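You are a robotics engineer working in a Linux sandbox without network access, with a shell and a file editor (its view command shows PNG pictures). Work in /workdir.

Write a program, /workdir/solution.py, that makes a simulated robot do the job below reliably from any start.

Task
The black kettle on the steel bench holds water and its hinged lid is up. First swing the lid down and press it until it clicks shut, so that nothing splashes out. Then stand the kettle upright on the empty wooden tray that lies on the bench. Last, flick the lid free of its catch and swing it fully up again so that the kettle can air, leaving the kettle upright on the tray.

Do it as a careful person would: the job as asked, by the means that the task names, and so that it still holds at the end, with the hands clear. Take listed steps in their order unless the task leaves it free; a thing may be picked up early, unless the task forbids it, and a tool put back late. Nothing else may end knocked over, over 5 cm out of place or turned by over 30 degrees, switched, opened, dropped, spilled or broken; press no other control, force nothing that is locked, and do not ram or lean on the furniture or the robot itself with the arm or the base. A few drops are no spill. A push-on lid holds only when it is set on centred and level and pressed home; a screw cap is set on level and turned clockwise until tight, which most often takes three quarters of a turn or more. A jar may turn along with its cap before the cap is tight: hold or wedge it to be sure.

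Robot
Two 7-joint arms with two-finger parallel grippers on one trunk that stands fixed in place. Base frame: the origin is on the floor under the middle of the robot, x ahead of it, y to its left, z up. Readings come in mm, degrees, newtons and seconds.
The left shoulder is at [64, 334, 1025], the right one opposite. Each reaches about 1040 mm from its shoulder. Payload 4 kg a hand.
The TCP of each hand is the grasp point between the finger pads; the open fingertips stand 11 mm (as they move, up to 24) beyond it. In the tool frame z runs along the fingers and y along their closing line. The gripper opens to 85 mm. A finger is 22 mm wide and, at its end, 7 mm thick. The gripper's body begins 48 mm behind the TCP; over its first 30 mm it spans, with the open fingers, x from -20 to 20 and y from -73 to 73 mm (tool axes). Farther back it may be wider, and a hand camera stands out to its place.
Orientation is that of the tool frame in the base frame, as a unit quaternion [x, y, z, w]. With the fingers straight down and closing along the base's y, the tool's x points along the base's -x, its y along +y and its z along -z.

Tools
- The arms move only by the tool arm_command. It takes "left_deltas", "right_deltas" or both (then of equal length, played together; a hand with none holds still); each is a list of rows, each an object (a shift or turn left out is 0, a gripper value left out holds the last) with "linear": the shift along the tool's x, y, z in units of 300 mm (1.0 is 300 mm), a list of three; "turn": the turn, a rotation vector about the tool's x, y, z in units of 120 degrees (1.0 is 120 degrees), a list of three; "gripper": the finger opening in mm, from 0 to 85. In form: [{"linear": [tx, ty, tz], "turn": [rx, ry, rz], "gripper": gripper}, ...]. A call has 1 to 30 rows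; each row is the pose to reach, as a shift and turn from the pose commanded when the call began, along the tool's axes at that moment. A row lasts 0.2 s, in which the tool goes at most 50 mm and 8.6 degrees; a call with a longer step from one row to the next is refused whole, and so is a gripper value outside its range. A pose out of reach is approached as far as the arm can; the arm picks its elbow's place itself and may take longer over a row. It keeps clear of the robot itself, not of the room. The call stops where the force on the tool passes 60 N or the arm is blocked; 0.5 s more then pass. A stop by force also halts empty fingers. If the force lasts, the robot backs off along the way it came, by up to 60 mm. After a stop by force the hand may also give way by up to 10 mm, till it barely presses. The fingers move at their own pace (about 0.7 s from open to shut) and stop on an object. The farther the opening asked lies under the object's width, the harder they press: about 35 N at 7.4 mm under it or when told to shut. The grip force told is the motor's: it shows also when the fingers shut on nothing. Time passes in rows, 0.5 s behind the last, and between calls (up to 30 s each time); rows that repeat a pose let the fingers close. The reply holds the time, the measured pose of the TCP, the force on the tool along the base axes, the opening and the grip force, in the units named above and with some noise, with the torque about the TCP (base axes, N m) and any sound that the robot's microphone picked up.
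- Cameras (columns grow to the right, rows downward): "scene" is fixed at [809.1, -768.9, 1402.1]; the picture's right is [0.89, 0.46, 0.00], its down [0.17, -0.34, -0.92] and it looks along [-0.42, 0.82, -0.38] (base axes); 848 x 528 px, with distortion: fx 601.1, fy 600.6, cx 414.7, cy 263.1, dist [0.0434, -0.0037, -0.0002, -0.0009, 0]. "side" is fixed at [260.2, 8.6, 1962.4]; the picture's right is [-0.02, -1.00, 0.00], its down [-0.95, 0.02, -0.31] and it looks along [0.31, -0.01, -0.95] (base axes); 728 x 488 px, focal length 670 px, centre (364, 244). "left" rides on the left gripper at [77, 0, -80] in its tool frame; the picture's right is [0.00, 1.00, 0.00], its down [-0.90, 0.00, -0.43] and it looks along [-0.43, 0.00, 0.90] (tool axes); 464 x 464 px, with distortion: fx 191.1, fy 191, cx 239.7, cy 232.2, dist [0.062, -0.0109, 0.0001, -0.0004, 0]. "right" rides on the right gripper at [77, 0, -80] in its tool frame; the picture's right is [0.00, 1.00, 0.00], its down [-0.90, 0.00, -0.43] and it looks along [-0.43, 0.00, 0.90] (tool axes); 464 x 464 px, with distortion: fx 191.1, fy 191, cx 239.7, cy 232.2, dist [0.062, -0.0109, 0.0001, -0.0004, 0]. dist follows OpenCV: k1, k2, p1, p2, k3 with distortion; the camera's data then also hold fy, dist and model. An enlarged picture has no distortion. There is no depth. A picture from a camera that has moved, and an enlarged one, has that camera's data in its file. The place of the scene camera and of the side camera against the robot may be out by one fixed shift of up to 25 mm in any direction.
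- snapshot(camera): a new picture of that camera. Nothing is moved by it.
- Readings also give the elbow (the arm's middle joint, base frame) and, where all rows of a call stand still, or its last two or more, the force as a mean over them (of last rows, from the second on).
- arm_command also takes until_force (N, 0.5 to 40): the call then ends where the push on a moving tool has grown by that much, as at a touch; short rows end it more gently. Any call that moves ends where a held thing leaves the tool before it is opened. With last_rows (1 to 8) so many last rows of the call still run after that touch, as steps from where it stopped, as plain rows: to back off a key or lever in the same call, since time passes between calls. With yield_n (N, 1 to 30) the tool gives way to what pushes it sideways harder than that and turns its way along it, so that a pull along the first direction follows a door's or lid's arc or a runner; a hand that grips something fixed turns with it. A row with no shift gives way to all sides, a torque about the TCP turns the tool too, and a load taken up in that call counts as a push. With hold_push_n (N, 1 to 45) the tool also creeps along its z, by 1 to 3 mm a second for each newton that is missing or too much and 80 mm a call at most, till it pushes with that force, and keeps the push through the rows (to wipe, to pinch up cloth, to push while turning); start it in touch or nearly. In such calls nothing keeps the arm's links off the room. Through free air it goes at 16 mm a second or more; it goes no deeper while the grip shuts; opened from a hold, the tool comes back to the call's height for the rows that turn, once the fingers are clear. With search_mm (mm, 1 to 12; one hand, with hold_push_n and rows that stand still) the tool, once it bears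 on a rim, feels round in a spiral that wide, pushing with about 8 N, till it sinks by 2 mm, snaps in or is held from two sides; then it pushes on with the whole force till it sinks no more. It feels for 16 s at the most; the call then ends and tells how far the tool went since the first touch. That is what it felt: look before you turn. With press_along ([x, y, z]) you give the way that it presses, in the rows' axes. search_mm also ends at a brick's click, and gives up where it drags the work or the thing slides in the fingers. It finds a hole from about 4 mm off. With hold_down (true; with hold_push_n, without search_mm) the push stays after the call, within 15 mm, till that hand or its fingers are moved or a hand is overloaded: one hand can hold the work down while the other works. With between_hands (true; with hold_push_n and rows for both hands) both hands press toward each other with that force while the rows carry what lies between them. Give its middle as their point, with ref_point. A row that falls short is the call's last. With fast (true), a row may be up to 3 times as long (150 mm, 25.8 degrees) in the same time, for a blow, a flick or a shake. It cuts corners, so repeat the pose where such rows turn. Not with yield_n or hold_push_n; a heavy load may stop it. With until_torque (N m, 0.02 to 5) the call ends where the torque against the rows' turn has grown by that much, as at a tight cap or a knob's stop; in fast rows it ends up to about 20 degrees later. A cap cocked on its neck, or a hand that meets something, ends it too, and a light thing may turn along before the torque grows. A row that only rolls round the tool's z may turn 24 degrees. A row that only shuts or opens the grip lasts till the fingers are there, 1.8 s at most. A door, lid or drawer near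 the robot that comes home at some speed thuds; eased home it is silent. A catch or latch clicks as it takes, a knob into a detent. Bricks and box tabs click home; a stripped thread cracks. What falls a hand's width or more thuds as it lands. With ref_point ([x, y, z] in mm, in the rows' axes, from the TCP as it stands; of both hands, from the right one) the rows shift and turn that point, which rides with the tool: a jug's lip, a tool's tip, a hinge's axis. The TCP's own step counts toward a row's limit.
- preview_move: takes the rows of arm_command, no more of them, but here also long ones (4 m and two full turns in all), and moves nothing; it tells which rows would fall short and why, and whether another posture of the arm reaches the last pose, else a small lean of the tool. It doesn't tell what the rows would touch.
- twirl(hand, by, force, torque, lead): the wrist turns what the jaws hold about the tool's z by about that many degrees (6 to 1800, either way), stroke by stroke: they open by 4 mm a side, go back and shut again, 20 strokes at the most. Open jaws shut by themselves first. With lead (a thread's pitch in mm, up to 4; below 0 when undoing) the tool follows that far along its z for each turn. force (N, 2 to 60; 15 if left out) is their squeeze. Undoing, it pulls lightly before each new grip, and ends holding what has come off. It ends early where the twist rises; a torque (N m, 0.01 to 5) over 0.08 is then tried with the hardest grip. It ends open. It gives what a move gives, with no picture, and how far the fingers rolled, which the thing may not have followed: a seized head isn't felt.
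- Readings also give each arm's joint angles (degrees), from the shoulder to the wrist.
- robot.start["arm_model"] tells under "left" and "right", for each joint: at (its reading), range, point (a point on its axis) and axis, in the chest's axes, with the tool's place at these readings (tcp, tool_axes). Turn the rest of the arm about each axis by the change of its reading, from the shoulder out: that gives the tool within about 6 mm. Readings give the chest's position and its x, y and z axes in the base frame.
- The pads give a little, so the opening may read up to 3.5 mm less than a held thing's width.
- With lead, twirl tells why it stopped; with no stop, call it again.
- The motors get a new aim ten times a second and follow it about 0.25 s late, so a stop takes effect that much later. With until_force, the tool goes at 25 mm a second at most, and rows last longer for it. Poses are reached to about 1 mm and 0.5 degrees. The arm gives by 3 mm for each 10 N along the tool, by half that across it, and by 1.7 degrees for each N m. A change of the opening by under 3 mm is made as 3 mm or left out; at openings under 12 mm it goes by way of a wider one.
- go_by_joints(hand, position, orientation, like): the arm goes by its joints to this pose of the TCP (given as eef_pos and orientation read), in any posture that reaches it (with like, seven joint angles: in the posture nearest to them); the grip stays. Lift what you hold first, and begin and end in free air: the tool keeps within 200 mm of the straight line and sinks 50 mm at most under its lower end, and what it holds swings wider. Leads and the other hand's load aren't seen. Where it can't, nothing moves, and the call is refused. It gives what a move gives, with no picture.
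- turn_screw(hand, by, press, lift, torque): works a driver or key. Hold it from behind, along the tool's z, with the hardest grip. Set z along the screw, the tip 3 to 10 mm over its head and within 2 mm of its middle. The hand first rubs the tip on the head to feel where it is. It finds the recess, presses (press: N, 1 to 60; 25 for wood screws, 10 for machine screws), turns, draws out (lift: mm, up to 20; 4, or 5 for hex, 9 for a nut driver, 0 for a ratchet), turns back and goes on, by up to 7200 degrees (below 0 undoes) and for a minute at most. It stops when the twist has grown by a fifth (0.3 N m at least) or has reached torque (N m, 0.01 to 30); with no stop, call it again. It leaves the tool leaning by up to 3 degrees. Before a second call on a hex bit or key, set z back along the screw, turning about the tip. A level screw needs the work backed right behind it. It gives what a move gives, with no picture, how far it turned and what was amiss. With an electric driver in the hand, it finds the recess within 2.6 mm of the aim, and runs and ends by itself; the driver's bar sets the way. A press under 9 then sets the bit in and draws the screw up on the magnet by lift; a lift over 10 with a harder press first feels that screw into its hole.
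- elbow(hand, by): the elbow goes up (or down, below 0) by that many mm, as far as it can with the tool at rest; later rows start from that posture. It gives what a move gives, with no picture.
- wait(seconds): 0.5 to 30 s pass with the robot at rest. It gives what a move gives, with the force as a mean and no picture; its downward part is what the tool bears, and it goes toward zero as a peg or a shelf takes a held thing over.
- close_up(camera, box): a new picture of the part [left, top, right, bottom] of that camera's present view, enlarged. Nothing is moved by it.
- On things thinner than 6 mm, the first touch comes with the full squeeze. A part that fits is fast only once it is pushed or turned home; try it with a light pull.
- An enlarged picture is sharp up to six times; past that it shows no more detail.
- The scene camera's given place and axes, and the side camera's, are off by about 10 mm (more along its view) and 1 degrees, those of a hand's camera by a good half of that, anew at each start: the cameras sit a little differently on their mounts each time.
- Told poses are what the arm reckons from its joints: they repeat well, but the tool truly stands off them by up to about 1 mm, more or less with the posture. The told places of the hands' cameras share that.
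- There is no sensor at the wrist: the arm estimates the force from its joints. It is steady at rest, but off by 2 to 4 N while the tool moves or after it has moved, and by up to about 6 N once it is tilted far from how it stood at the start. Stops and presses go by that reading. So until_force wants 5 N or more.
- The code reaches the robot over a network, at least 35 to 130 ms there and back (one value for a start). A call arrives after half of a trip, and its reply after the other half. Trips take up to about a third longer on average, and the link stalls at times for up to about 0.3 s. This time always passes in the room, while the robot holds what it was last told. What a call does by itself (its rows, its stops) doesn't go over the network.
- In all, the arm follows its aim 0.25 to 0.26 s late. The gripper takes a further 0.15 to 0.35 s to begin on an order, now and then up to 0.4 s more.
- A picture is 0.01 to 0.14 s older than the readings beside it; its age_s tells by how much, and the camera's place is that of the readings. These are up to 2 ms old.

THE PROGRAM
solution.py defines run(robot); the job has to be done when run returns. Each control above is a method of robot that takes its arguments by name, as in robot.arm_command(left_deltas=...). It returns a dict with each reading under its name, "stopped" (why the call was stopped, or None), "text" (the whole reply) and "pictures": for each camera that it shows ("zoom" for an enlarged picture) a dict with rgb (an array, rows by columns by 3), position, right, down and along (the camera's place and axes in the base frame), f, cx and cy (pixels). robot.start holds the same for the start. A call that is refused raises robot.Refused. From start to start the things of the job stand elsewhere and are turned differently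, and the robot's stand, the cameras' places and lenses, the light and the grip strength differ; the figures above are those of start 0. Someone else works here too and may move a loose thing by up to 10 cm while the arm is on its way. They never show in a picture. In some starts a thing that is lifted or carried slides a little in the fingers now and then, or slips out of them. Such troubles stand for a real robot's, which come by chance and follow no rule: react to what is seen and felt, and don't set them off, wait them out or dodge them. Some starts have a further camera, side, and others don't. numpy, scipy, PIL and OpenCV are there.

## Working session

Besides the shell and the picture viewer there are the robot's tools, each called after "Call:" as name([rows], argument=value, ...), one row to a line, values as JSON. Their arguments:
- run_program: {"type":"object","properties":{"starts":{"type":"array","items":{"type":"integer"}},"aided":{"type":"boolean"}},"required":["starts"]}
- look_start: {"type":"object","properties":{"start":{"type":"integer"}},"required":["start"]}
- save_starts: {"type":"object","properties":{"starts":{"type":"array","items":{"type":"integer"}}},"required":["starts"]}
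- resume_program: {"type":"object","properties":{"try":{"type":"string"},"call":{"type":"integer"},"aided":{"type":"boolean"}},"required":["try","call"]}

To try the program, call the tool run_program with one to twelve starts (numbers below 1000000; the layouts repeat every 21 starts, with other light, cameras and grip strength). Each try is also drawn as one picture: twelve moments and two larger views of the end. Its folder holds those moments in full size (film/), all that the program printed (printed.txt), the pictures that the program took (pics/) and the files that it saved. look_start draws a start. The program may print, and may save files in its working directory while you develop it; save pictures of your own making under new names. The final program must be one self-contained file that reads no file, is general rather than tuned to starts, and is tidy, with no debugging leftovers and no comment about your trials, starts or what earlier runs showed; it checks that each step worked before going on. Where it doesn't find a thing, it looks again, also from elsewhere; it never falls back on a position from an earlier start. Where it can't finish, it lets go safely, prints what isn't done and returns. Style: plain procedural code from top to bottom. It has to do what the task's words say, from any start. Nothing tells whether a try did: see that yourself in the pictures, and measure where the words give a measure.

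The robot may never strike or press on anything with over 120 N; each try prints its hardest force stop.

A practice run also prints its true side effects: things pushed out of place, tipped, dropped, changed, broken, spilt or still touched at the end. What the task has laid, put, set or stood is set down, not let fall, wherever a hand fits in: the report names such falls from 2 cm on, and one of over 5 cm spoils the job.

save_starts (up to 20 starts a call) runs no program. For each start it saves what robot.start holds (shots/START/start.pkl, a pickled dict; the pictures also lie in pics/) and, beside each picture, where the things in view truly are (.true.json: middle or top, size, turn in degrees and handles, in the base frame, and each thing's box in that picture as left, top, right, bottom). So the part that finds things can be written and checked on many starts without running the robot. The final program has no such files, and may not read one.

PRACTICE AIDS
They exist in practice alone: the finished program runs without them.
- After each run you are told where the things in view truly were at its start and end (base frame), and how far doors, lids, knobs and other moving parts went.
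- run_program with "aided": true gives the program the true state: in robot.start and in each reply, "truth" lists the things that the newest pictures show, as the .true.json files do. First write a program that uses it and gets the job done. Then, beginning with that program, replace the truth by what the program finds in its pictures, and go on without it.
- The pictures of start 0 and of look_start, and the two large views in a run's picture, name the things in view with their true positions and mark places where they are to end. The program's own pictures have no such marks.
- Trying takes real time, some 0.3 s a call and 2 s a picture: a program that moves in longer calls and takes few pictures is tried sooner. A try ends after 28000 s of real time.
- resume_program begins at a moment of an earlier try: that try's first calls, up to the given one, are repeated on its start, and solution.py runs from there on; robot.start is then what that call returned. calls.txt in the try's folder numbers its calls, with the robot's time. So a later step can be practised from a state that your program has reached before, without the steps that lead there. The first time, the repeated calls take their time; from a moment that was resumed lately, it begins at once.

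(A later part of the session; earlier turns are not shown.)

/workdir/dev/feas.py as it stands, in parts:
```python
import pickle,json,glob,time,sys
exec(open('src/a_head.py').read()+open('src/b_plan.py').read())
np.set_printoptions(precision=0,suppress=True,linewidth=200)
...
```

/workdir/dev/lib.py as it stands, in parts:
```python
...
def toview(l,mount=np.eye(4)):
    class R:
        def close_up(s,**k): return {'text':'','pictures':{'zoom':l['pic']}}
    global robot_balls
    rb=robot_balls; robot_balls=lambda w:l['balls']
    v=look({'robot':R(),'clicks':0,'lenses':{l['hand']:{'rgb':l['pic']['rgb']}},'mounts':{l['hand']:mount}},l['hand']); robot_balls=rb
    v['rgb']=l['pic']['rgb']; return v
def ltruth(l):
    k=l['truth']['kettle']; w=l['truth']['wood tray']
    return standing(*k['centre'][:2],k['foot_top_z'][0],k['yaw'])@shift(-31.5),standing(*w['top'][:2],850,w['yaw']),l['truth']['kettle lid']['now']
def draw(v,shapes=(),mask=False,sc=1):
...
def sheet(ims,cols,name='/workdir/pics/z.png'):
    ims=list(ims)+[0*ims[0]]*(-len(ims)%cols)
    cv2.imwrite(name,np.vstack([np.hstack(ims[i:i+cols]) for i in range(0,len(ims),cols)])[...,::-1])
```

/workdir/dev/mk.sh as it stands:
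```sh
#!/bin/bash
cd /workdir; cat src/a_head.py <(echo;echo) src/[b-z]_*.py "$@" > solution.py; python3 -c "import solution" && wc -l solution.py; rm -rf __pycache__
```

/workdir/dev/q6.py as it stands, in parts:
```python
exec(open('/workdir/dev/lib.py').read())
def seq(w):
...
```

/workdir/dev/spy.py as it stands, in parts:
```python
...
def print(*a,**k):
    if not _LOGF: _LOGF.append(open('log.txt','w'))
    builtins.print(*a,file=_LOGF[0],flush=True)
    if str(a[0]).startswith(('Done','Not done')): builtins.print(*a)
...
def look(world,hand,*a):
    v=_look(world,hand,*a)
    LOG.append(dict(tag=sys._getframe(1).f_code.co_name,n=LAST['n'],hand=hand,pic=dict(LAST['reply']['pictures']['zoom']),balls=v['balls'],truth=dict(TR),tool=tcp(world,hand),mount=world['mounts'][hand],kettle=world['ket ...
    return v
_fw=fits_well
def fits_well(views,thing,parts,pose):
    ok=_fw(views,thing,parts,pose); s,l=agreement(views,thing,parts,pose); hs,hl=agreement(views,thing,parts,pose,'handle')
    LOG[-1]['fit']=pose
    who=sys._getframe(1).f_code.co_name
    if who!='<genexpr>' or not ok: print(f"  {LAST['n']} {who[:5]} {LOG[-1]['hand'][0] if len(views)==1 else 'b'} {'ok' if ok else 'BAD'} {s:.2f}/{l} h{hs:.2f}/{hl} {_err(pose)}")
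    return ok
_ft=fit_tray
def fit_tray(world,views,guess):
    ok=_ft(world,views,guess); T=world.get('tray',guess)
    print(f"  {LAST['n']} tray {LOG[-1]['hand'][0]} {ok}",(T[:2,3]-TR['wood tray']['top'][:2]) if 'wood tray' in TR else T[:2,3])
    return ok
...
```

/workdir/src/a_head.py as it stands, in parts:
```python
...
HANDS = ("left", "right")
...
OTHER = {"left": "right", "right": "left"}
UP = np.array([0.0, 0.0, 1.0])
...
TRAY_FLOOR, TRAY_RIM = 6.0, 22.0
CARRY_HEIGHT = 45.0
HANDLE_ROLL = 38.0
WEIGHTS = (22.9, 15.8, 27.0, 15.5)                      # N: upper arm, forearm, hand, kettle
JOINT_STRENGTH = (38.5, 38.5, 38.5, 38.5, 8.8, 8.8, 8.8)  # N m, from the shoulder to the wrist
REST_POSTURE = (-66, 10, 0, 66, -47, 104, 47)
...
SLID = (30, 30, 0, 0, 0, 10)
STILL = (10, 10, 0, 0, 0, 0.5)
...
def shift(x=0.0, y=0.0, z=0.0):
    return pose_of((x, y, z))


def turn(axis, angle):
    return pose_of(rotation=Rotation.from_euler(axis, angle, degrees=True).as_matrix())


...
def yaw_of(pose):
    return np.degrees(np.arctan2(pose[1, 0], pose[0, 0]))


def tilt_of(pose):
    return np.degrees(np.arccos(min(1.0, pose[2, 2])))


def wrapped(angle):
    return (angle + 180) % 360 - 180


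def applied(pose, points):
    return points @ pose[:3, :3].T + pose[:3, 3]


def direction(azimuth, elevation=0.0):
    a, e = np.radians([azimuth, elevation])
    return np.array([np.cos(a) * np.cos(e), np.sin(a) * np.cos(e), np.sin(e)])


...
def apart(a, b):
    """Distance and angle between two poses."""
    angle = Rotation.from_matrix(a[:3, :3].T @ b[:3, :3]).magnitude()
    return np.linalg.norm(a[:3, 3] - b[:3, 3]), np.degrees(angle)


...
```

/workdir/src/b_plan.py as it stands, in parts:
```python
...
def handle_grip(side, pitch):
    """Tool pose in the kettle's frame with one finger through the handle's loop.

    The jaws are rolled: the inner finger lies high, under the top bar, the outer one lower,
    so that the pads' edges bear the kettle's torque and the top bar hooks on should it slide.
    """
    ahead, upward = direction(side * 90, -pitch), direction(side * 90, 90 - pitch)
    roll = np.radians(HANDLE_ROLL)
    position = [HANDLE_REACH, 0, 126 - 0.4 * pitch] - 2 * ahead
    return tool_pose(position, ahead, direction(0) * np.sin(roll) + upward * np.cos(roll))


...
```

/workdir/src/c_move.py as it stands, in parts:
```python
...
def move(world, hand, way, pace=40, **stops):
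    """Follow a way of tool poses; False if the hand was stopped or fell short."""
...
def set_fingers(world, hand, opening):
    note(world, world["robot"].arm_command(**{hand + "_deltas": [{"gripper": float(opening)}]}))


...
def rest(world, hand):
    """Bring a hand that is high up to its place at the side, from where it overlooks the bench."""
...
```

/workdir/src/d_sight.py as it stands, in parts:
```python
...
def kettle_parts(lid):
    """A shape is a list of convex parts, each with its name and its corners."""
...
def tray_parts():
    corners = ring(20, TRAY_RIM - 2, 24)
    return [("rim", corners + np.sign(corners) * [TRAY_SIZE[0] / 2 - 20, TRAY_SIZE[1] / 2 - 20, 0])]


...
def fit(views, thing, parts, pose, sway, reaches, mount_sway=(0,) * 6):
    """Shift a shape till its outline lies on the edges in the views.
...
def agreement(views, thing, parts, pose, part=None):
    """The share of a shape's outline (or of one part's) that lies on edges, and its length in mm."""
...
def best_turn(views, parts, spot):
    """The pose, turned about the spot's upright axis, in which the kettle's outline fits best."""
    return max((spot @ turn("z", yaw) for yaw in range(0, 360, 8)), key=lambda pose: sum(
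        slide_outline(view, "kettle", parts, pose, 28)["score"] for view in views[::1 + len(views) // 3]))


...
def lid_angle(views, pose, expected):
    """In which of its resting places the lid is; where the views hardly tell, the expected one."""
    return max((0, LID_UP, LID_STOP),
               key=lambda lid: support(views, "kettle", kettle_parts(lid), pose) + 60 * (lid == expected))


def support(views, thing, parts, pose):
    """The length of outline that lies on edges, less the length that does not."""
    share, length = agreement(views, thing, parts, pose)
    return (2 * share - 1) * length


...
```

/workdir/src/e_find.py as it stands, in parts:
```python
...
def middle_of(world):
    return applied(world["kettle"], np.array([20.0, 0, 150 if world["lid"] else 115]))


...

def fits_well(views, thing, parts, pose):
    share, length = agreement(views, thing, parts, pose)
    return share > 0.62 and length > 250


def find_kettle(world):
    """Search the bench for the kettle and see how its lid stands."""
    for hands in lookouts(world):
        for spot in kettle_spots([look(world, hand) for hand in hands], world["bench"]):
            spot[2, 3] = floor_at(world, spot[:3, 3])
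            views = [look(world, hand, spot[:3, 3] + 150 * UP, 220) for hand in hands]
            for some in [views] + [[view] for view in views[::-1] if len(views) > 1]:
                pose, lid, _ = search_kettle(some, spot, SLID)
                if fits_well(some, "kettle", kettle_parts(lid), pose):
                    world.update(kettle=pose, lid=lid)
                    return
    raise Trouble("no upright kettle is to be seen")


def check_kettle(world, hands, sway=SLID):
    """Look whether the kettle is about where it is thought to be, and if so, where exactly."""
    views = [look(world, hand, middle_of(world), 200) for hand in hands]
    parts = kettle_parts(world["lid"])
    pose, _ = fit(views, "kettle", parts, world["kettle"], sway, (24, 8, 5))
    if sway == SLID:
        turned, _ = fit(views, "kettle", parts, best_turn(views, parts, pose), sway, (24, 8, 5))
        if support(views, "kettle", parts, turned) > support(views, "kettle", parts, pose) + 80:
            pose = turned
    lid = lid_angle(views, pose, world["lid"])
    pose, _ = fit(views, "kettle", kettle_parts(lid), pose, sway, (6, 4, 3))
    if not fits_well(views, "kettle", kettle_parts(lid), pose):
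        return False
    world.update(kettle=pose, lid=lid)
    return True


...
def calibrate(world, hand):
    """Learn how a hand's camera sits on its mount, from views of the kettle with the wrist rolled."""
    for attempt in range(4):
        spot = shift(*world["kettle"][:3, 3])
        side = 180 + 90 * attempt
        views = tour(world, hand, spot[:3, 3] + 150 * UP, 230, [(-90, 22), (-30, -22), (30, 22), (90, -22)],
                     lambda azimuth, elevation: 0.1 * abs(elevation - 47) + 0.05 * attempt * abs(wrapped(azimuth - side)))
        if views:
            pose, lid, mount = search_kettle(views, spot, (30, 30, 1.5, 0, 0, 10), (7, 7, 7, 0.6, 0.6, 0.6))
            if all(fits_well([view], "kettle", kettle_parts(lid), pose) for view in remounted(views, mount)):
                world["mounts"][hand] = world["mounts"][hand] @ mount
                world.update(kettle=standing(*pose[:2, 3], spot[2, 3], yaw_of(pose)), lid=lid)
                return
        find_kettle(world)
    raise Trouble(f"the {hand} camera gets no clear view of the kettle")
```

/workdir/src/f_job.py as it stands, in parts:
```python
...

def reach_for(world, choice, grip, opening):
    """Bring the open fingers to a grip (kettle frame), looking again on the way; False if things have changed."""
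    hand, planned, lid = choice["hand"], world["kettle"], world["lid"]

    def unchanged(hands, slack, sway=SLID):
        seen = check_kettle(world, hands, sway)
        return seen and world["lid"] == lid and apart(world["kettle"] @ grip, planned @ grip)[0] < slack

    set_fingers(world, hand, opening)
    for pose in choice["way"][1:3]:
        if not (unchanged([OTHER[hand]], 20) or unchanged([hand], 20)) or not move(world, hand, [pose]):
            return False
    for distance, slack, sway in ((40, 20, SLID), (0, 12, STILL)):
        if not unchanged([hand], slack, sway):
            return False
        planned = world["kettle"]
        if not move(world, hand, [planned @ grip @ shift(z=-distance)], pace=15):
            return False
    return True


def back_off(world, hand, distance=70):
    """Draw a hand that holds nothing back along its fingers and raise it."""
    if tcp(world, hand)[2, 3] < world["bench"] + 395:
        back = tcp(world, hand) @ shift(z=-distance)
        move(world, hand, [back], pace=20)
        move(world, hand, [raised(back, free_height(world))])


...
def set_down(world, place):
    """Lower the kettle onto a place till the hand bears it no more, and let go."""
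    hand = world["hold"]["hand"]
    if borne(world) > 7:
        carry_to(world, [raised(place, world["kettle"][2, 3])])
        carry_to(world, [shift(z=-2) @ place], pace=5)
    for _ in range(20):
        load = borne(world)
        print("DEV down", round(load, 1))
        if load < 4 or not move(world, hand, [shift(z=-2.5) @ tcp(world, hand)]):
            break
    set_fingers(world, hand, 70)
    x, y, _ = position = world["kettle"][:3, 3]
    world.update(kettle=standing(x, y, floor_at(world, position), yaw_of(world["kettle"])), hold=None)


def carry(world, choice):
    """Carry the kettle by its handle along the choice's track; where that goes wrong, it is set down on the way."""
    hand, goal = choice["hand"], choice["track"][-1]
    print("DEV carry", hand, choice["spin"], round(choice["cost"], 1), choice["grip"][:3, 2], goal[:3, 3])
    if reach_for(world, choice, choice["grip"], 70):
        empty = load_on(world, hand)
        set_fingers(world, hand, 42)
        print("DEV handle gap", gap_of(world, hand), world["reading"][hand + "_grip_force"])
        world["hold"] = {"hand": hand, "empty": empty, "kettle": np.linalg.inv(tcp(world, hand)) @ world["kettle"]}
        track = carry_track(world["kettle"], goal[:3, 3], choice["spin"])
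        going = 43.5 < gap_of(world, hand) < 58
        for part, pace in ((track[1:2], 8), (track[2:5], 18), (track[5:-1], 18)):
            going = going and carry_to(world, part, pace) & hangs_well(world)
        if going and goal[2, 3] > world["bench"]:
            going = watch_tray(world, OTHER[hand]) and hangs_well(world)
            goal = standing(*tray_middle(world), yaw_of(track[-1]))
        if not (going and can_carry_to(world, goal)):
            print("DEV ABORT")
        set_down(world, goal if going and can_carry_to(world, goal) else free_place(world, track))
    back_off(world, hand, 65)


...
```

```bash
cd /workdir; for s in 7 2 4 1; do echo == $s; sed -n '/handle gap/,/DEV lid/p' runs/018_start$s/log.txt | cut -c1-120; done; sed -n 14,50p runs/018_start12/log.txt | cut -c1-170
cat > dev/v1.py <<'E'
exec(open('/workdir/dev/lib.py').read())
ims=[]
for a in sys.argv[1:]:
    run,ns=a.split(':'); L=pickle.load(open(f'/workdir/runs/{run}/log.pkl','rb'))
    for n in map(int,ns.split(',')):
        i=[k for k,l in enumerate(L) if l['n']==n][0]; l=L[i]; v=toview(l,l['mount'])
        P=next((m['fit'] for m in L[i:i+4] if 'fit' in m),l['kettle'])
        sh=[('kettle',kettle_parts(l['lid']),P)]
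        if 'tray' in l['tag'] and l['tray'] is not None: sh=[('tray',tray_parts(),l['tray'])]
        im=draw(v,sh,mask=True); cv2.putText(im,f'{run} {n}',(5,15),0,0.5,(255,255,0),1); ims.append(im)
sheet(ims,min(3,len(ims)))
E
python3 dev/v1.py 018_start12:76,166 018_start5:140 018_start7:82,83 018_start2:84
```

```text
== 7
DEV handle gap 47.2 21.8
  79 check b ok 0.87/1356 h0.89/423 err [-5.4  1.1  4.6] -0.4 tilt 2/2 lid -0.0
DEV load 15.3 gap 47.2 True [7.1 1.1] z 52 strain [79.3]
  83 check b ok 0.93/1086 h0.99/243 err [-3.2 -1.   2.8] -0.4 tilt 4/4 lid -0.0
DEV load 14.9 gap 49.2 True [20.6  7.5] z 28 strain [69.8]
  87 check b ok 0.89/1068 h0.83/231 err [-2.3 -1.4  0.7] -0.9 tilt 2/2 lid -0.0
DEV load 14.5 gap 49.2 True [13.4  4.7] z 41 strain [86.4]
  88 tray l True [-1.9 -2.4]
  91 check b ok 0.86/1068 h0.82/228 err [-2.1 -1.6  0.7] -0.2 tilt 2/2 lid -0.0
DEV load 14.6 gap 49.2 True [0.4 0.4] z 41 strain [86.4]
DEV down 1.8
  102 check b ok 0.66/2073 h0.75/558 err [-5.3  3.1  0. ] 0.7 tilt 0/0 lid -0.0
  105 tray l True [-2.  -2.4]
DEV lid right 5.3 [-0.2  0.8 -0.5]
== 2
DEV handle gap 47.3 21.3
  81 check b ok 0.84/1287 h0.81/531 err [2.5 0.3 1.8] 0.6 tilt 2/2 lid -0.0
DEV load 15.1 gap 47.3 True [1.7 0.6] z 51 strain [81.8]
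  85 check b ok 0.86/1350 h0.86/525 err [1.4 1.3 1.3] 0.4 tilt 2/1 lid -0.0
DEV load 12.9 gap 47.6 True [12.5  4.1] z 34 strain [61.3]
  89 check b ok 0.86/1482 h0.79/591 err [1.9 2.  1.2] 0.8 tilt 2/2 lid -0.0
DEV load 13.7 gap 47.6 True [10.4  3.5] z 43 strain [58.3]
  90 tray r True [4.4 2.7]
  93 check b ok 0.85/1482 h0.79/588 err [1.9 2.  1.1] 0.9 tilt 2/2 lid -0.0
DEV load 13.7 gap 47.6 True [0.5 0.1] z 42 strain [58.2]
DEV down 0.6
  104 check b ok 0.79/2496 h0.83/984 err [0.8 2.6 0. ] -0.0 tilt 0/0 lid -0.0
  107 tray l True [-1.6  3. ]
DEV lid right 3.9 [ 0.2 -0.8 -0.5]
== 4
DEV handle gap 46.1 28.5
  104 check b ok 0.82/1326 h0.77/567 err [0.9 0.7 2.3] 0.7 tilt 2/3 lid -0.0
DEV load 14.4 gap 46.1 True [4.5 1.8] z 52 strain [85.3]
  108 check b ok 0.75/1341 h0.74/552 err [-0.4  0.6  1.8] -0.1 tilt 2/1 lid -0.0
DEV load 15.0 gap 45.1 True [10.6  2.7] z 35 strain [77.9]
  112 check b ok 0.78/1437 h0.76/582 err [ 0.3 -0.3  3.4] -0.6 tilt 0/1 lid -0.0
DEV load 14.6 gap 45.6 True [0.8 0.4] z 46 strain [79.1]
  113 tray r True [1.2 3.4]
  116 check b ok 0.76/1431 h0.74/579 err [ 0.4 -0.2  3.4] -0.5 tilt 0/1 lid -0.0
DEV load 14.6 gap 45.6 True [0.2 0.1] z 46 strain [79.1]
DEV down 2.2
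  127 check b ok 0.68/2451 h0.66/945 err [-0.6 -0.6  0. ] 0.1 tilt 0/0 lid -0.0
  130 tray l True [-1.5  0. ]
DEV lid right 3.9 [-0.  -0.7 -0.7]
== 1
DEV handle gap 48.0 14.6
  81 check b ok 0.85/1017 h0.89/198 err [ 3.3 -4.9 -2.1] -0.6 tilt 1/1 lid -0.0
DEV load 15.0 gap 48.8 True [4.8 2.3] z 42 strain [84.3]
  85 check b ok 0.91/891 h0.86/105 err [0.8 1.  0.8] 0.5 tilt 1/1 lid -0.0
DEV load 14.2 gap 48.8 True [3.8 2.1] z 49 strain [79.3]
  89 check b ok 0.84/1020 h0.88/294 err [ 0.8 -0.3  0.3] -0.5 tilt 1/0 lid -0.0
DEV load 13.9 gap 49.5 True [8.1 1.7] z 37 strain [90.2]
  90 tray l True [-0.6  1.1]
  93 check b ok 0.85/1011 h0.92/291 err [ 0.7 -0.3  0.4] -0.5 tilt 1/0 lid -0.0
DEV load 14.2 gap 49.5 True [0.2 0.1] z 37 strain [90.2]
DEV down 8.2
DEV down 2.8
  106 check b ok 0.88/2190 h0.93/780 err [ 0.  -0.4  0. ] 0.2 tilt 0/0 lid -0.0
  109 tray l True [-0.4  1. ]
DEV lid right 4.1 [-0.  -0.7 -0.7]
   >> 57 106.1 ["stopped in row 5 (right hand): the force on the tool changed by as much as was asked; the commanded pose now lies on the row's lin"]
  64 check b ok 0.68/1746 h0.89/162 err [-1.2  0.5  0. ] 0.4 tilt 0/0 lid -0.0
DEV shut True 1 0
  67 tray l True [-0.  -1.4]
DEV turn right 60 20.6 [-0.  0. -1.]
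  72 check l ok 0.83/978 h0.00/0 err [ 0.5 -7.2  0. ] 0.3 tilt 0/0 lid -0.0
  74 check l ok 0.83/981 h0.00/0 err [ 0.5 -7.4  0. ] 0.3 tilt 0/0 lid -0.0
  76 check r BAD 0.59/696 h0.86/189 err [-2.1  0.9  0. ] 0.5 tilt 0/0 lid -0.0
  82 check b ok 0.67/1740 h0.85/159 err [-1.2  0.8  0. ] 0.3 tilt 0/0 lid -0.0
  85 tray l True [-0.  -1.4]
DEV turn right 60 20.5 [-0.  0. -1.]
  90 check l ok 0.84/981 h0.00/0 err [ 0.4 -7.2  0. ] 0.3 tilt 0/0 lid -0.0
  92 check l ok 0.84/984 h0.00/0 err [ 0.5 -7.3  0. ] 0.3 tilt 0/0 lid -0.0
  94 check r BAD 0.60/678 h0.84/192 err [-1.9  1.1  0. ] 0.6 tilt 0/0 lid -0.0
  100 check b ok 0.68/1743 h0.85/162 err [-1.3  0.8  0. ] 0.3 tilt 0/0 lid -0.0
  103 tray l True [-0.1 -1.5]
DEV turn right 60 20.6 [-0.  0. -1.]
  108 check l ok 0.85/981 h0.00/0 err [ 0.5 -7.3  0. ] 0.4 tilt 0/0 lid -0.0
  110 check l ok 0.85/981 h0.00/0 err [ 0.4 -7.4  0. ] 0.3 tilt 0/0 lid -0.0
  112 check r BAD 0.61/693 h0.78/195 err [-1.9  1.4  0. ] 0.6 tilt 0/0 lid -0.0
  118 check b ok 0.67/1752 h0.91/159 err [-1.3  0.6  0. ] 0.4 tilt 0/0 lid -0.0
  121 tray l True [-0.1 -1.5]
DEV turn right 60 20.5 [-0.  0. -1.]
  126 check l ok 0.86/975 h0.00/0 err [ 0.5 -7.2  0. ] 0.3 tilt 0/0 lid -0.0
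  128 check l ok 0.84/975 h0.00/0 err [ 0.5 -7.2  0. ] 0.2 tilt 0/0 lid -0.0
  130 check r BAD 0.59/672 h0.79/183 err [-2.   0.9  0. ] 0.5 tilt 0/0 lid -0.0
  136 check b ok 0.67/1752 h0.91/162 err [-1.3  0.9  0. ] 0.4 tilt 0/0 lid -0.0
  139 tray l True [-0.2 -1.5]
DEV turn right 60 20.5 [-0.  0. -1.]
  144 check l ok 0.84/981 h0.00/0 err [ 0.6 -7.2  0. ] 0.3 tilt 0/0 lid -0.0
  146 check l ok 0.85/981 h0.00/0 err [ 0.4 -7.6  0. ] 0.4 tilt 0/0 lid -0.0
  148 check r ok 0.67/573 h0.76/189 err [-1.9  1.9  0. ] 0.8 tilt 0/0 lid -0.0
  154 check b ok 0.66/1743 h0.92/156 err [-1.2  1.   0. ] 0.6 tilt 0/0 lid -0.0
  157 tray l True [ 0.1 -1.4]
DEV turn right 60 20.4 [-0.  0. -1.]
  162 check l ok 0.85/978 h0.00/0 err [ 0.5 -7.2  0. ] 0.3 tilt 0/0 lid -0.0
  164 check l ok 0.85/975 h0.00/0 err [ 0.5 -7.1 -0. ] 0.3 tilt 0/0 lid -0.0
```

View /workdir/pics/z.png

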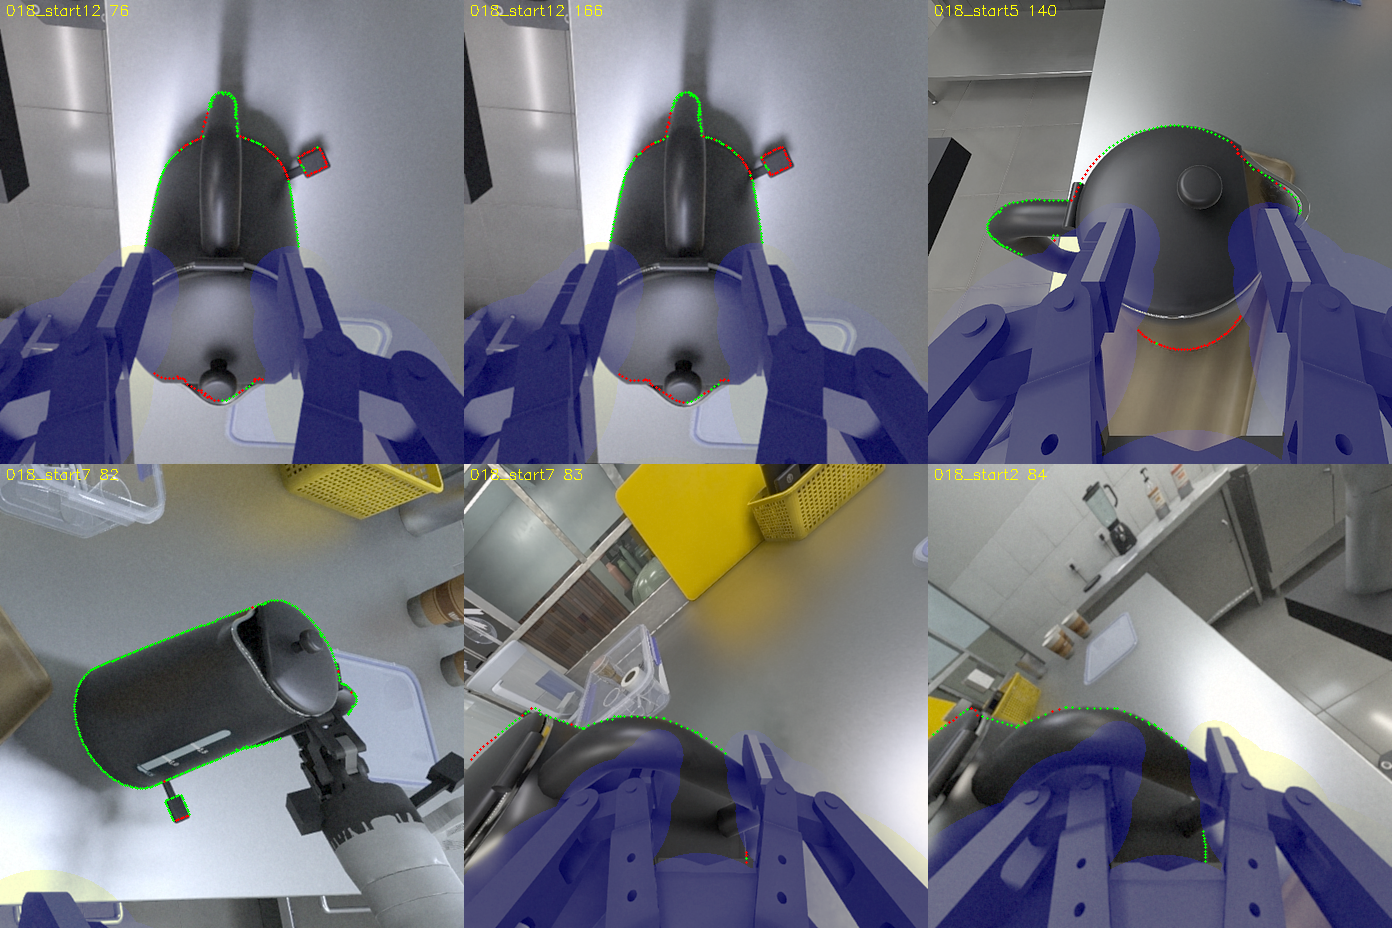

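```bash
cd /workdir; sed -n 50,75p runs/018_start12/log.txt | cut -c1-170; python3 - <<'E'
import pickle
for s in (7,2,4,1):
    L=pickle.load(open(f'/workdir/runs/018_start{s}/log.pkl','rb'))
    print(s,[(l['n'],l['truth']['kettle']['foot_top_z'][0],l['truth']['kettle']['centre'][2],l['truth']['kettle']['tilt']) for l in L if l['truth']['kettle']['centre'][2]>960 and l['hand']=='left'])
E
```

```text
  164 check l ok 0.85/975 h0.00/0 err [ 0.5 -7.1 -0. ] 0.3 tilt 0/0 lid -0.0
  166 check r BAD 0.62/672 h0.86/192 err [-2.  1. -0.] 0.6 tilt 0/0 lid -0.0
  172 check b ok 0.67/1743 h0.85/162 err [-1.3  0.7 -0. ] 0.4 tilt 0/0 lid -0.0
  175 tray l True [-0.  -1.4]
DEV turn right 60 20.5 [-0.  0. -1.]
  180 check l ok 0.84/978 h0.00/0 err [ 0.5 -7.3 -0. ] 0.3 tilt 0/0 lid -0.0
  182 check l ok 0.85/978 h0.00/0 err [ 0.4 -7.2 -0. ] 0.3 tilt 0/0 lid -0.0
  184 check r ok 0.76/573 h0.84/192 err [-1.7  2.5 -0. ] 0.8 tilt 0/0 lid -0.0
  190 check b ok 0.67/1755 h0.91/159 err [-1.1  0.8 -0. ] 0.4 tilt 0/0 lid -0.0
  193 tray l True [-0.  -1.4]
DEV turn right 60 20.5 [-0.  0. -1.]
  198 check l ok 0.84/978 h0.00/0 err [ 0.6 -7.  -0. ] 0.3 tilt 0/0 lid -0.0
  200 check l ok 0.86/981 h0.00/0 err [ 0.4 -7.6 -0. ] 0.4 tilt 0/0 lid -0.0
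  202 check r ok 0.64/561 h0.45/180 err [-1.5  5.   0. ] -0.8 tilt 0/0 lid -0.0
  208 check b ok 0.66/1761 h0.93/162 err [-1.2  1.2 -0. ] 0.5 tilt 0/0 lid -0.0
Not done: the kettle could not be brought onto the tray
END {'kettle lid': ([499.0, -363.0, 1049.0], -0.0, None), 'kettle': ([498.0, -335.0, 948.0], None, 0), 'wood tray': ([693.0, 292.0, 856.0], None, 0)}
7 [(78, 891.0, 993.0, 2), (82, 868.0, 974.0, 4), (86, 887.0, 989.0, 2), (88, 887.0, 989.0, 2), (90, 887.0, 989.0, 2)]
2 [(80, 895.0, 996.0, 2), (84, 881.0, 981.0, 1), (88, 888.0, 989.0, 2), (92, 888.0, 989.0, 2)]
4 [(103, 892.0, 996.0, 3), (107, 880.0, 981.0, 1), (111, 891.0, 990.0, 1), (115, 891.0, 990.0, 1)]
1 [(80, 892.0, 992.0, 1), (84, 896.0, 996.0, 1), (88, 886.0, 985.0, 0), (90, 886.0, 985.0, 0), (92, 886.0, 985.0, 0)]
```

```bash
cd /workdir; cat > dev/v2.py <<'E'
exec(open('/workdir/dev/lib.py').read())
for run in sys.argv[1:]:
    L=pickle.load(open(f'/workdir/runs/{run}/log.pkl','rb')); print(run)
    for l in L:
        k=l['truth']['kettle']
        if k['centre'][2]>958 and np.linalg.norm(l['tool'][:3,3]-k['centre'])<150:
            T=l['tool']; lid=l['truth']['kettle lid']['centre']
            z=T[:3,2]; side=1 if np.cross(direction(k['yaw']),z)[2]>0 else -1
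            G=handle_grip(side,20); N=T@np.linalg.inv(G)
            print(' ',l['n'],'tcp',T[:3,3],'nominal tilt',round(tilt_of(N),1),'centre in nominal frame',applied(np.linalg.inv(N),np.array(k['centre']))-[31.5,0,98],'lid',applied(np.linalg.inv(N),np.array(lid))-[3.5,0,199],'yaw',round(wrapped(k['yaw']-yaw_of(N))))
E
python3 dev/v2.py 018_start7 018_start2 018_start4 018_start1 018_start3 018_start5 018_start6
```

```text
018_start7
  79 tcp [ 683.3 -385.6 1010.6] nominal tilt 0.1 centre in nominal frame [2.  2.4 4.3] lid [6.6 3.5 4.3] yaw -1
  83 tcp [ 606.3 -182.6 1009.4] nominal tilt 2.3 centre in nominal frame [  4.3   9.2 -11.1] lid [  5.   18.6 -11.9] yaw -7
  87 tcp [ 685.6  120.  1020.2] nominal tilt 3.6 centre in nominal frame [  4.6   1.6 -10.6] lid [  5.1  12.8 -11. ] yaw -2
  91 tcp [ 685.6  119.9 1020.2] nominal tilt 3.6 centre in nominal frame [  4.5   1.8 -10.5] lid [  5.1  13.1 -10.9] yaw -3
018_start2
  80 tcp [ 507.4 -203.9 1014.2] nominal tilt 0.5 centre in nominal frame [1.1 0.8 3. ] lid [4.6 0.9 4.1] yaw 0
  84 tcp [ 487.8  -45.9 1013. ] nominal tilt 1.9 centre in nominal frame [ 1.2  4.6 -8.3] lid [ 4.3  9.6 -8.5] yaw -4
  88 tcp [ 461.1  162.  1022. ] nominal tilt 2.9 centre in nominal frame [  1.3   0.1 -10. ] lid [ 5.   7.6 -9.5] yaw -1
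  92 tcp [ 461.2  162.  1022. ] nominal tilt 2.9 centre in nominal frame [  1.4   0.2 -10.2] lid [ 4.9  7.8 -9.8] yaw -1
018_start4
  103 tcp [ 509.8  -95.1 1011.5] nominal tilt 0.3 centre in nominal frame [ 0.2 -0.6  5.6] lid [ 5.8 -1.2  6.6] yaw 1
  107 tcp [ 494.5   33.  1011.2] nominal tilt 2.7 centre in nominal frame [-0.1  0.4 -5.1] lid [ 6.8  2.5 -4. ] yaw 0
  111 tcp [ 470.3  203.  1022.5] nominal tilt 3.9 centre in nominal frame [ 0.5 -0.7 -6.1] lid [ 6.3  0.9 -4.5] yaw 1
  115 tcp [ 470.3  203.  1022.5] nominal tilt 3.9 centre in nominal frame [ 0.5 -0.7 -6.1] lid [ 6.3  0.9 -4.5] yaw 1
018_start1
  81 tcp [ 590.1 -180.4 1012.5] nominal tilt 0.2 centre in nominal frame [ 1.   2.  -0.1] lid [ 3.   2.1 -0.2] yaw -1
  85 tcp [ 558.8   35.4 1016.8] nominal tilt 0.7 centre in nominal frame [ 0.8  1.9 -0.8] lid [ 2.4  1.8 -0. ] yaw 0
  89 tcp [ 561.7  263.2 1013.9] nominal tilt 0.6 centre in nominal frame [ 2.2 -0.8 -7.5] lid [ 1.9 -1.9 -7.3] yaw 1
  93 tcp [ 561.7  263.2 1014. ] nominal tilt 0.6 centre in nominal frame [ 2.2 -0.8 -7.6] lid [ 1.9 -1.9 -7.4] yaw 1
018_start3
  78 tcp [ 519.8 -218.5 1014.7] nominal tilt 0.3 centre in nominal frame [ 1.5  1.7 -1.6] lid [ 1.2  2.5 -2.4] yaw 0
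  82 tcp [ 515.7 -152.7 1015.2] nominal tilt 1.3 centre in nominal frame [ 1.3 -2.2 -1.7] lid [ 1.  -0.9 -1.1] yaw 2
  86 tcp [ 522.5  -41.6 1013.9] nominal tilt 1.4 centre in nominal frame [ 0.9 -2.4 -1.6] lid [ 1.4 -1.1 -1.8] yaw 3
  90 tcp [ 522.5  -41.6 1013.7] nominal tilt 1.3 centre in nominal frame [ 0.9 -2.3 -1.4] lid [ 1.4 -1.2 -1.6] yaw 1
018_start5
  102 tcp [ 508.1 -234.5 1010.7] nominal tilt 0.2 centre in nominal frame [-0.1  5.2  2.3] lid [5.2 6.1 3.3] yaw 1
  106 tcp [ 498.3  -61.3 1017.1] nominal tilt 1.9 centre in nominal frame [0.4 4.6 1.5] lid [4.6 6.5 2.3] yaw 1
  110 tcp [ 508.8  165.5 1015. ] nominal tilt 2.5 centre in nominal frame [-0.3  3.6  1. ] lid [4.5 4.8 1.9] yaw 1
  114 tcp [ 508.8  165.5 1015. ] nominal tilt 2.5 centre in nominal frame [-0.3  3.6  1. ] lid [4.5 4.8 1.9] yaw 1
018_start6
  79 tcp [ 671.3 -199.  1014.2] nominal tilt 0.1 centre in nominal frame [-0.6  2.4  2.5] lid [6.  1.7 4.5] yaw 1
  83 tcp [ 645.1  -17.6 1014.6] nominal tilt 2.9 centre in nominal frame [0.4 3.7 2.8] lid [6.6 2.5 4.1] yaw 0
  87 tcp [ 615.1  223.4 1012.6] nominal tilt 3.6 centre in nominal frame [-0.5  5.2  2.8] lid [6.  4.  4.2] yaw -1
  91 tcp [ 615.1  223.4 1012.6] nominal tilt 3.6 centre in nominal frame [-0.5  5.2  2.8] lid [6.  4.  4.2] yaw -1
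```

```bash
cd /workdir; python3 - <<'E'
p='src/e_find.py'; s=open(p).read()
a=s.index('def check_kettle'); b=s.index('def fit_tray')
s=s[:a]+'''def refit_kettle(views, lid, guess, sway):
    """The kettle's pose near a guess; where it may have slid, it may also have been turned right round."""
    parts = kettle_parts(lid)
    pose, _ = fit(views, "kettle", parts, guess, sway, (24, 8, 6, 4, 3))
    if sway == SLID:
        turned, _ = fit(views, "kettle", parts, best_turn(views, parts, pose), sway, (24, 8, 6, 4, 3))
        if support(views, "kettle", parts, turned) > support(views, "kettle", parts, pose) + 100:
            return turned
    return pose


def check_kettle(world, hands, sway):
    """Look whether the kettle is about where it is thought to be, and if so, where exactly."""
    views = [look(world, hand, middle_of(world), 200) for hand in hands]
    pose = refit_kettle(views, world["lid"], world["kettle"], sway)
    if not fits_well(views, world["lid"], pose, 0.5):
        return False
    world["kettle"] = pose
    return True


def take_stock(world):
    """Rest both arms and see where the kettle stands and how its lid does."""
    for hand in HANDS:
        rest(world, hand)
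    views = [look(world, hand, middle_of(world), 200) for hand in HANDS]
    pose = refit_kettle(views, world["lid"], world["kettle"], SLID)
    lid = lid_angle(views, pose, world["lid"])
    pose, _ = fit(views, "kettle", kettle_parts(lid), pose, SLID, (6, 4, 3))
    if fits_well(views, lid, pose):
        world.update(kettle=pose, lid=lid)
    else:
        find_kettle(world)


'''+s[b:]
s=s.replace('''def fits_well(views, thing, parts, pose):
    share, length = agreement(views, thing, parts, pose)
    return share > 0.62 and length > 250''','''def fits_well(views, lid, pose, least=0.6):
    share, length = agreement(views, "kettle", kettle_parts(lid), pose)
    return share > least and length > 250''')
s=s.replace('fits_well(some, "kettle", kettle_parts(lid), pose)','fits_well(some, lid, pose)').replace('fits_well([view], "kettle", kettle_parts(lid), pose)','fits_well([view], lid, pose)')
open(p,'w').write(s)
p='src/f_job.py'; s=open(p).read()
a=s.index('def reach_for'); b=s.index('def back_off')
s=s[:a]+'''def reach_for(world, choice, grip, opening):
    """Bring the open fingers to a grip (kettle frame), looking again on the way; False if things have changed."""
    hand, planned, clicks = choice["hand"], world["kettle"], world["clicks"]

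    def unchanged(camera, slack, sway=SLID):
        return check_kettle(world, [camera], sway) and apart(world["kettle"] @ grip, planned @ grip)[0] < slack

    set_fingers(world, hand, opening)
    for pose in choice["way"][1:3]:
        if not (unchanged(OTHER[hand], 20) or unchanged(hand, 20)) or not move(world, hand, [pose]):
            return False
        world["kettle"] = planned
    for distance, slack, sway in ((40, 20, SLID), (0, 12, STILL)):
        if not unchanged(hand, slack, sway):
            return False
        planned = world["kettle"]
        if not move(world, hand, [planned @ grip @ shift(z=-distance)], pace=15):
            return False
    return world["clicks"] == clicks


'''+s[b:]
s=s.replace('reach_for(world, choice, choice["grip"], 70)','reach_for(world, choice, choice["grip"], LOOP_OPENING)').replace('set_fingers(world, hand, 70)','set_fingers(world, hand, LOOP_OPENING)')
open(p,'w').write(s)
p='src/a_head.py'; s=open(p).read()
s=s.replace("HANDLE_ROLL = 38.0\n","HANDLE_ROLL = 38.0\nLOOP_OPENING = 64.0\n").replace("CARRY_HEIGHT = 45.0","CARRY_HEIGHT = 46.0")
open(p,'w').write(s)
p='src/b_plan.py'; s=open(p).read()
s=s.replace("126 - 0.4 * pitch]","129 - 0.3 * pitch]")
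open(p,'w').write(s)
p='dev/spy.py'; s=open(p).read()
s=s.replace('''def fits_well(views,thing,parts,pose):
    ok=_fw(views,thing,parts,pose);''','''def fits_well(views,lid,pose,*a):
    thing='kettle'; parts=kettle_parts(lid)
    ok=_fw(views,lid,pose,*a);''')
open(p,'w').write(s)
E
cat > dev/t6.py <<'E'
exec(open('/workdir/dev/lib.py').read())
rng=np.random.default_rng(int(sys.argv[1])); out=[]
for run in sys.argv[2:]:
    L=pickle.load(open(f'/workdir/runs/{run}/log.pkl','rb'))
    for i,l in enumerate(L):
        if l['tag']!='<listcomp>' and l['tag']!='check_kettle': continue
        if 'fit' not in l or (i and L[i-1]['n']==l['n']-1) or l['truth']['kettle']['centre'][2]>956 or l['n']<40 or l['n']>130: continue
        K,T,lid=ltruth(l); lid=l['lid']; v=[toview(l,l['mount'])]
        d=np.linalg.norm(l['tool'][:3,3]-K[:3,3]-150*UP); sway=STILL if d<170 and i and L[i-1]['hand']==l['hand'] and L[i-1]['n']==l['n']-2 else SLID
        for kind in (0,1,1):
            r=rng.uniform(30,100) if kind else rng.uniform(0,5)
            G=shift(*(r*direction(rng.uniform(0,360))))@K@turn('z',rng.normal(0,10 if kind else 1))
            P=refit_kettle(v,lid,G,sway); s,ln=agreement(v,'kettle',kettle_parts(lid),P); pt=shift(80,0,200)
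            out.append((kind,d,s,ln,apart(P@pt,G@pt)[0],apart(P@pt,K@pt)[0],sway==STILL))
pickle.dump(out,open(f'/tmp/t6_{sys.argv[1]}.pkl','wb'))
E
(python3 dev/t6.py 1 018_start1 018_start2 018_start3 018_start4 016_start0 &  python3 dev/t6.py 2 018_start5 018_start6 018_start7 018_start12 016_start9; wait)
python3 - <<'E'
import pickle,numpy as np
np.set_printoptions(precision=2,suppress=True,linewidth=200)
o=np.array(pickle.load(open('/tmp/t6_1.pkl','rb'))+pickle.load(open('/tmp/t6_2.pkl','rb')),float)
g=o[o[:,0]==0]; b=o[o[:,0]==1]
print(len(g),'true: lowest shares',np.sort(g[:,2])[:12],'largest errs',np.sort(g[:,5])[-8:])
w=b[(b[:,5]>12)]
print(len(w),'wrong fits: top shares',np.sort(w[:,2])[-12:])
n=w[w[:,4]<20]; print(len(n),'wrong & near expected'); print(n[np.argsort(-n[:,2])][:8])
E
```

```text
124 true: lowest shares [0.54 0.59 0.59 0.6  0.61 0.62 0.65 0.68 0.69 0.69 0.7  0.7 ] largest errs [7.2  7.22 7.26 7.26 7.28 7.28 7.45 8.14]
132 wrong fits: top shares [0.51 0.52 0.52 0.59 0.59 0.6  0.63 0.63 0.65 0.72 0.75 0.8 ]
31 wrong & near expected
[[  1.   181.4    0.52 345.    11.81  39.29   0.  ]
 [  1.   113.12   0.46  72.    16.65  42.07   1.  ]
 [  1.   124.4    0.4  600.     6.56  27.61   1.  ]
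 [  1.   496.88   0.38 885.     9.23  55.67   0.  ]
 [  1.   171.55   0.37 378.     8.54  66.83   0.  ]
 [  1.   150.86   0.35 252.     7.29  79.8    0.  ]
 [  1.   208.63   0.34 615.     4.93  68.44   0.  ]
 [  1.   115.5    0.33  54.     9.99  66.55   1.  ]]
```

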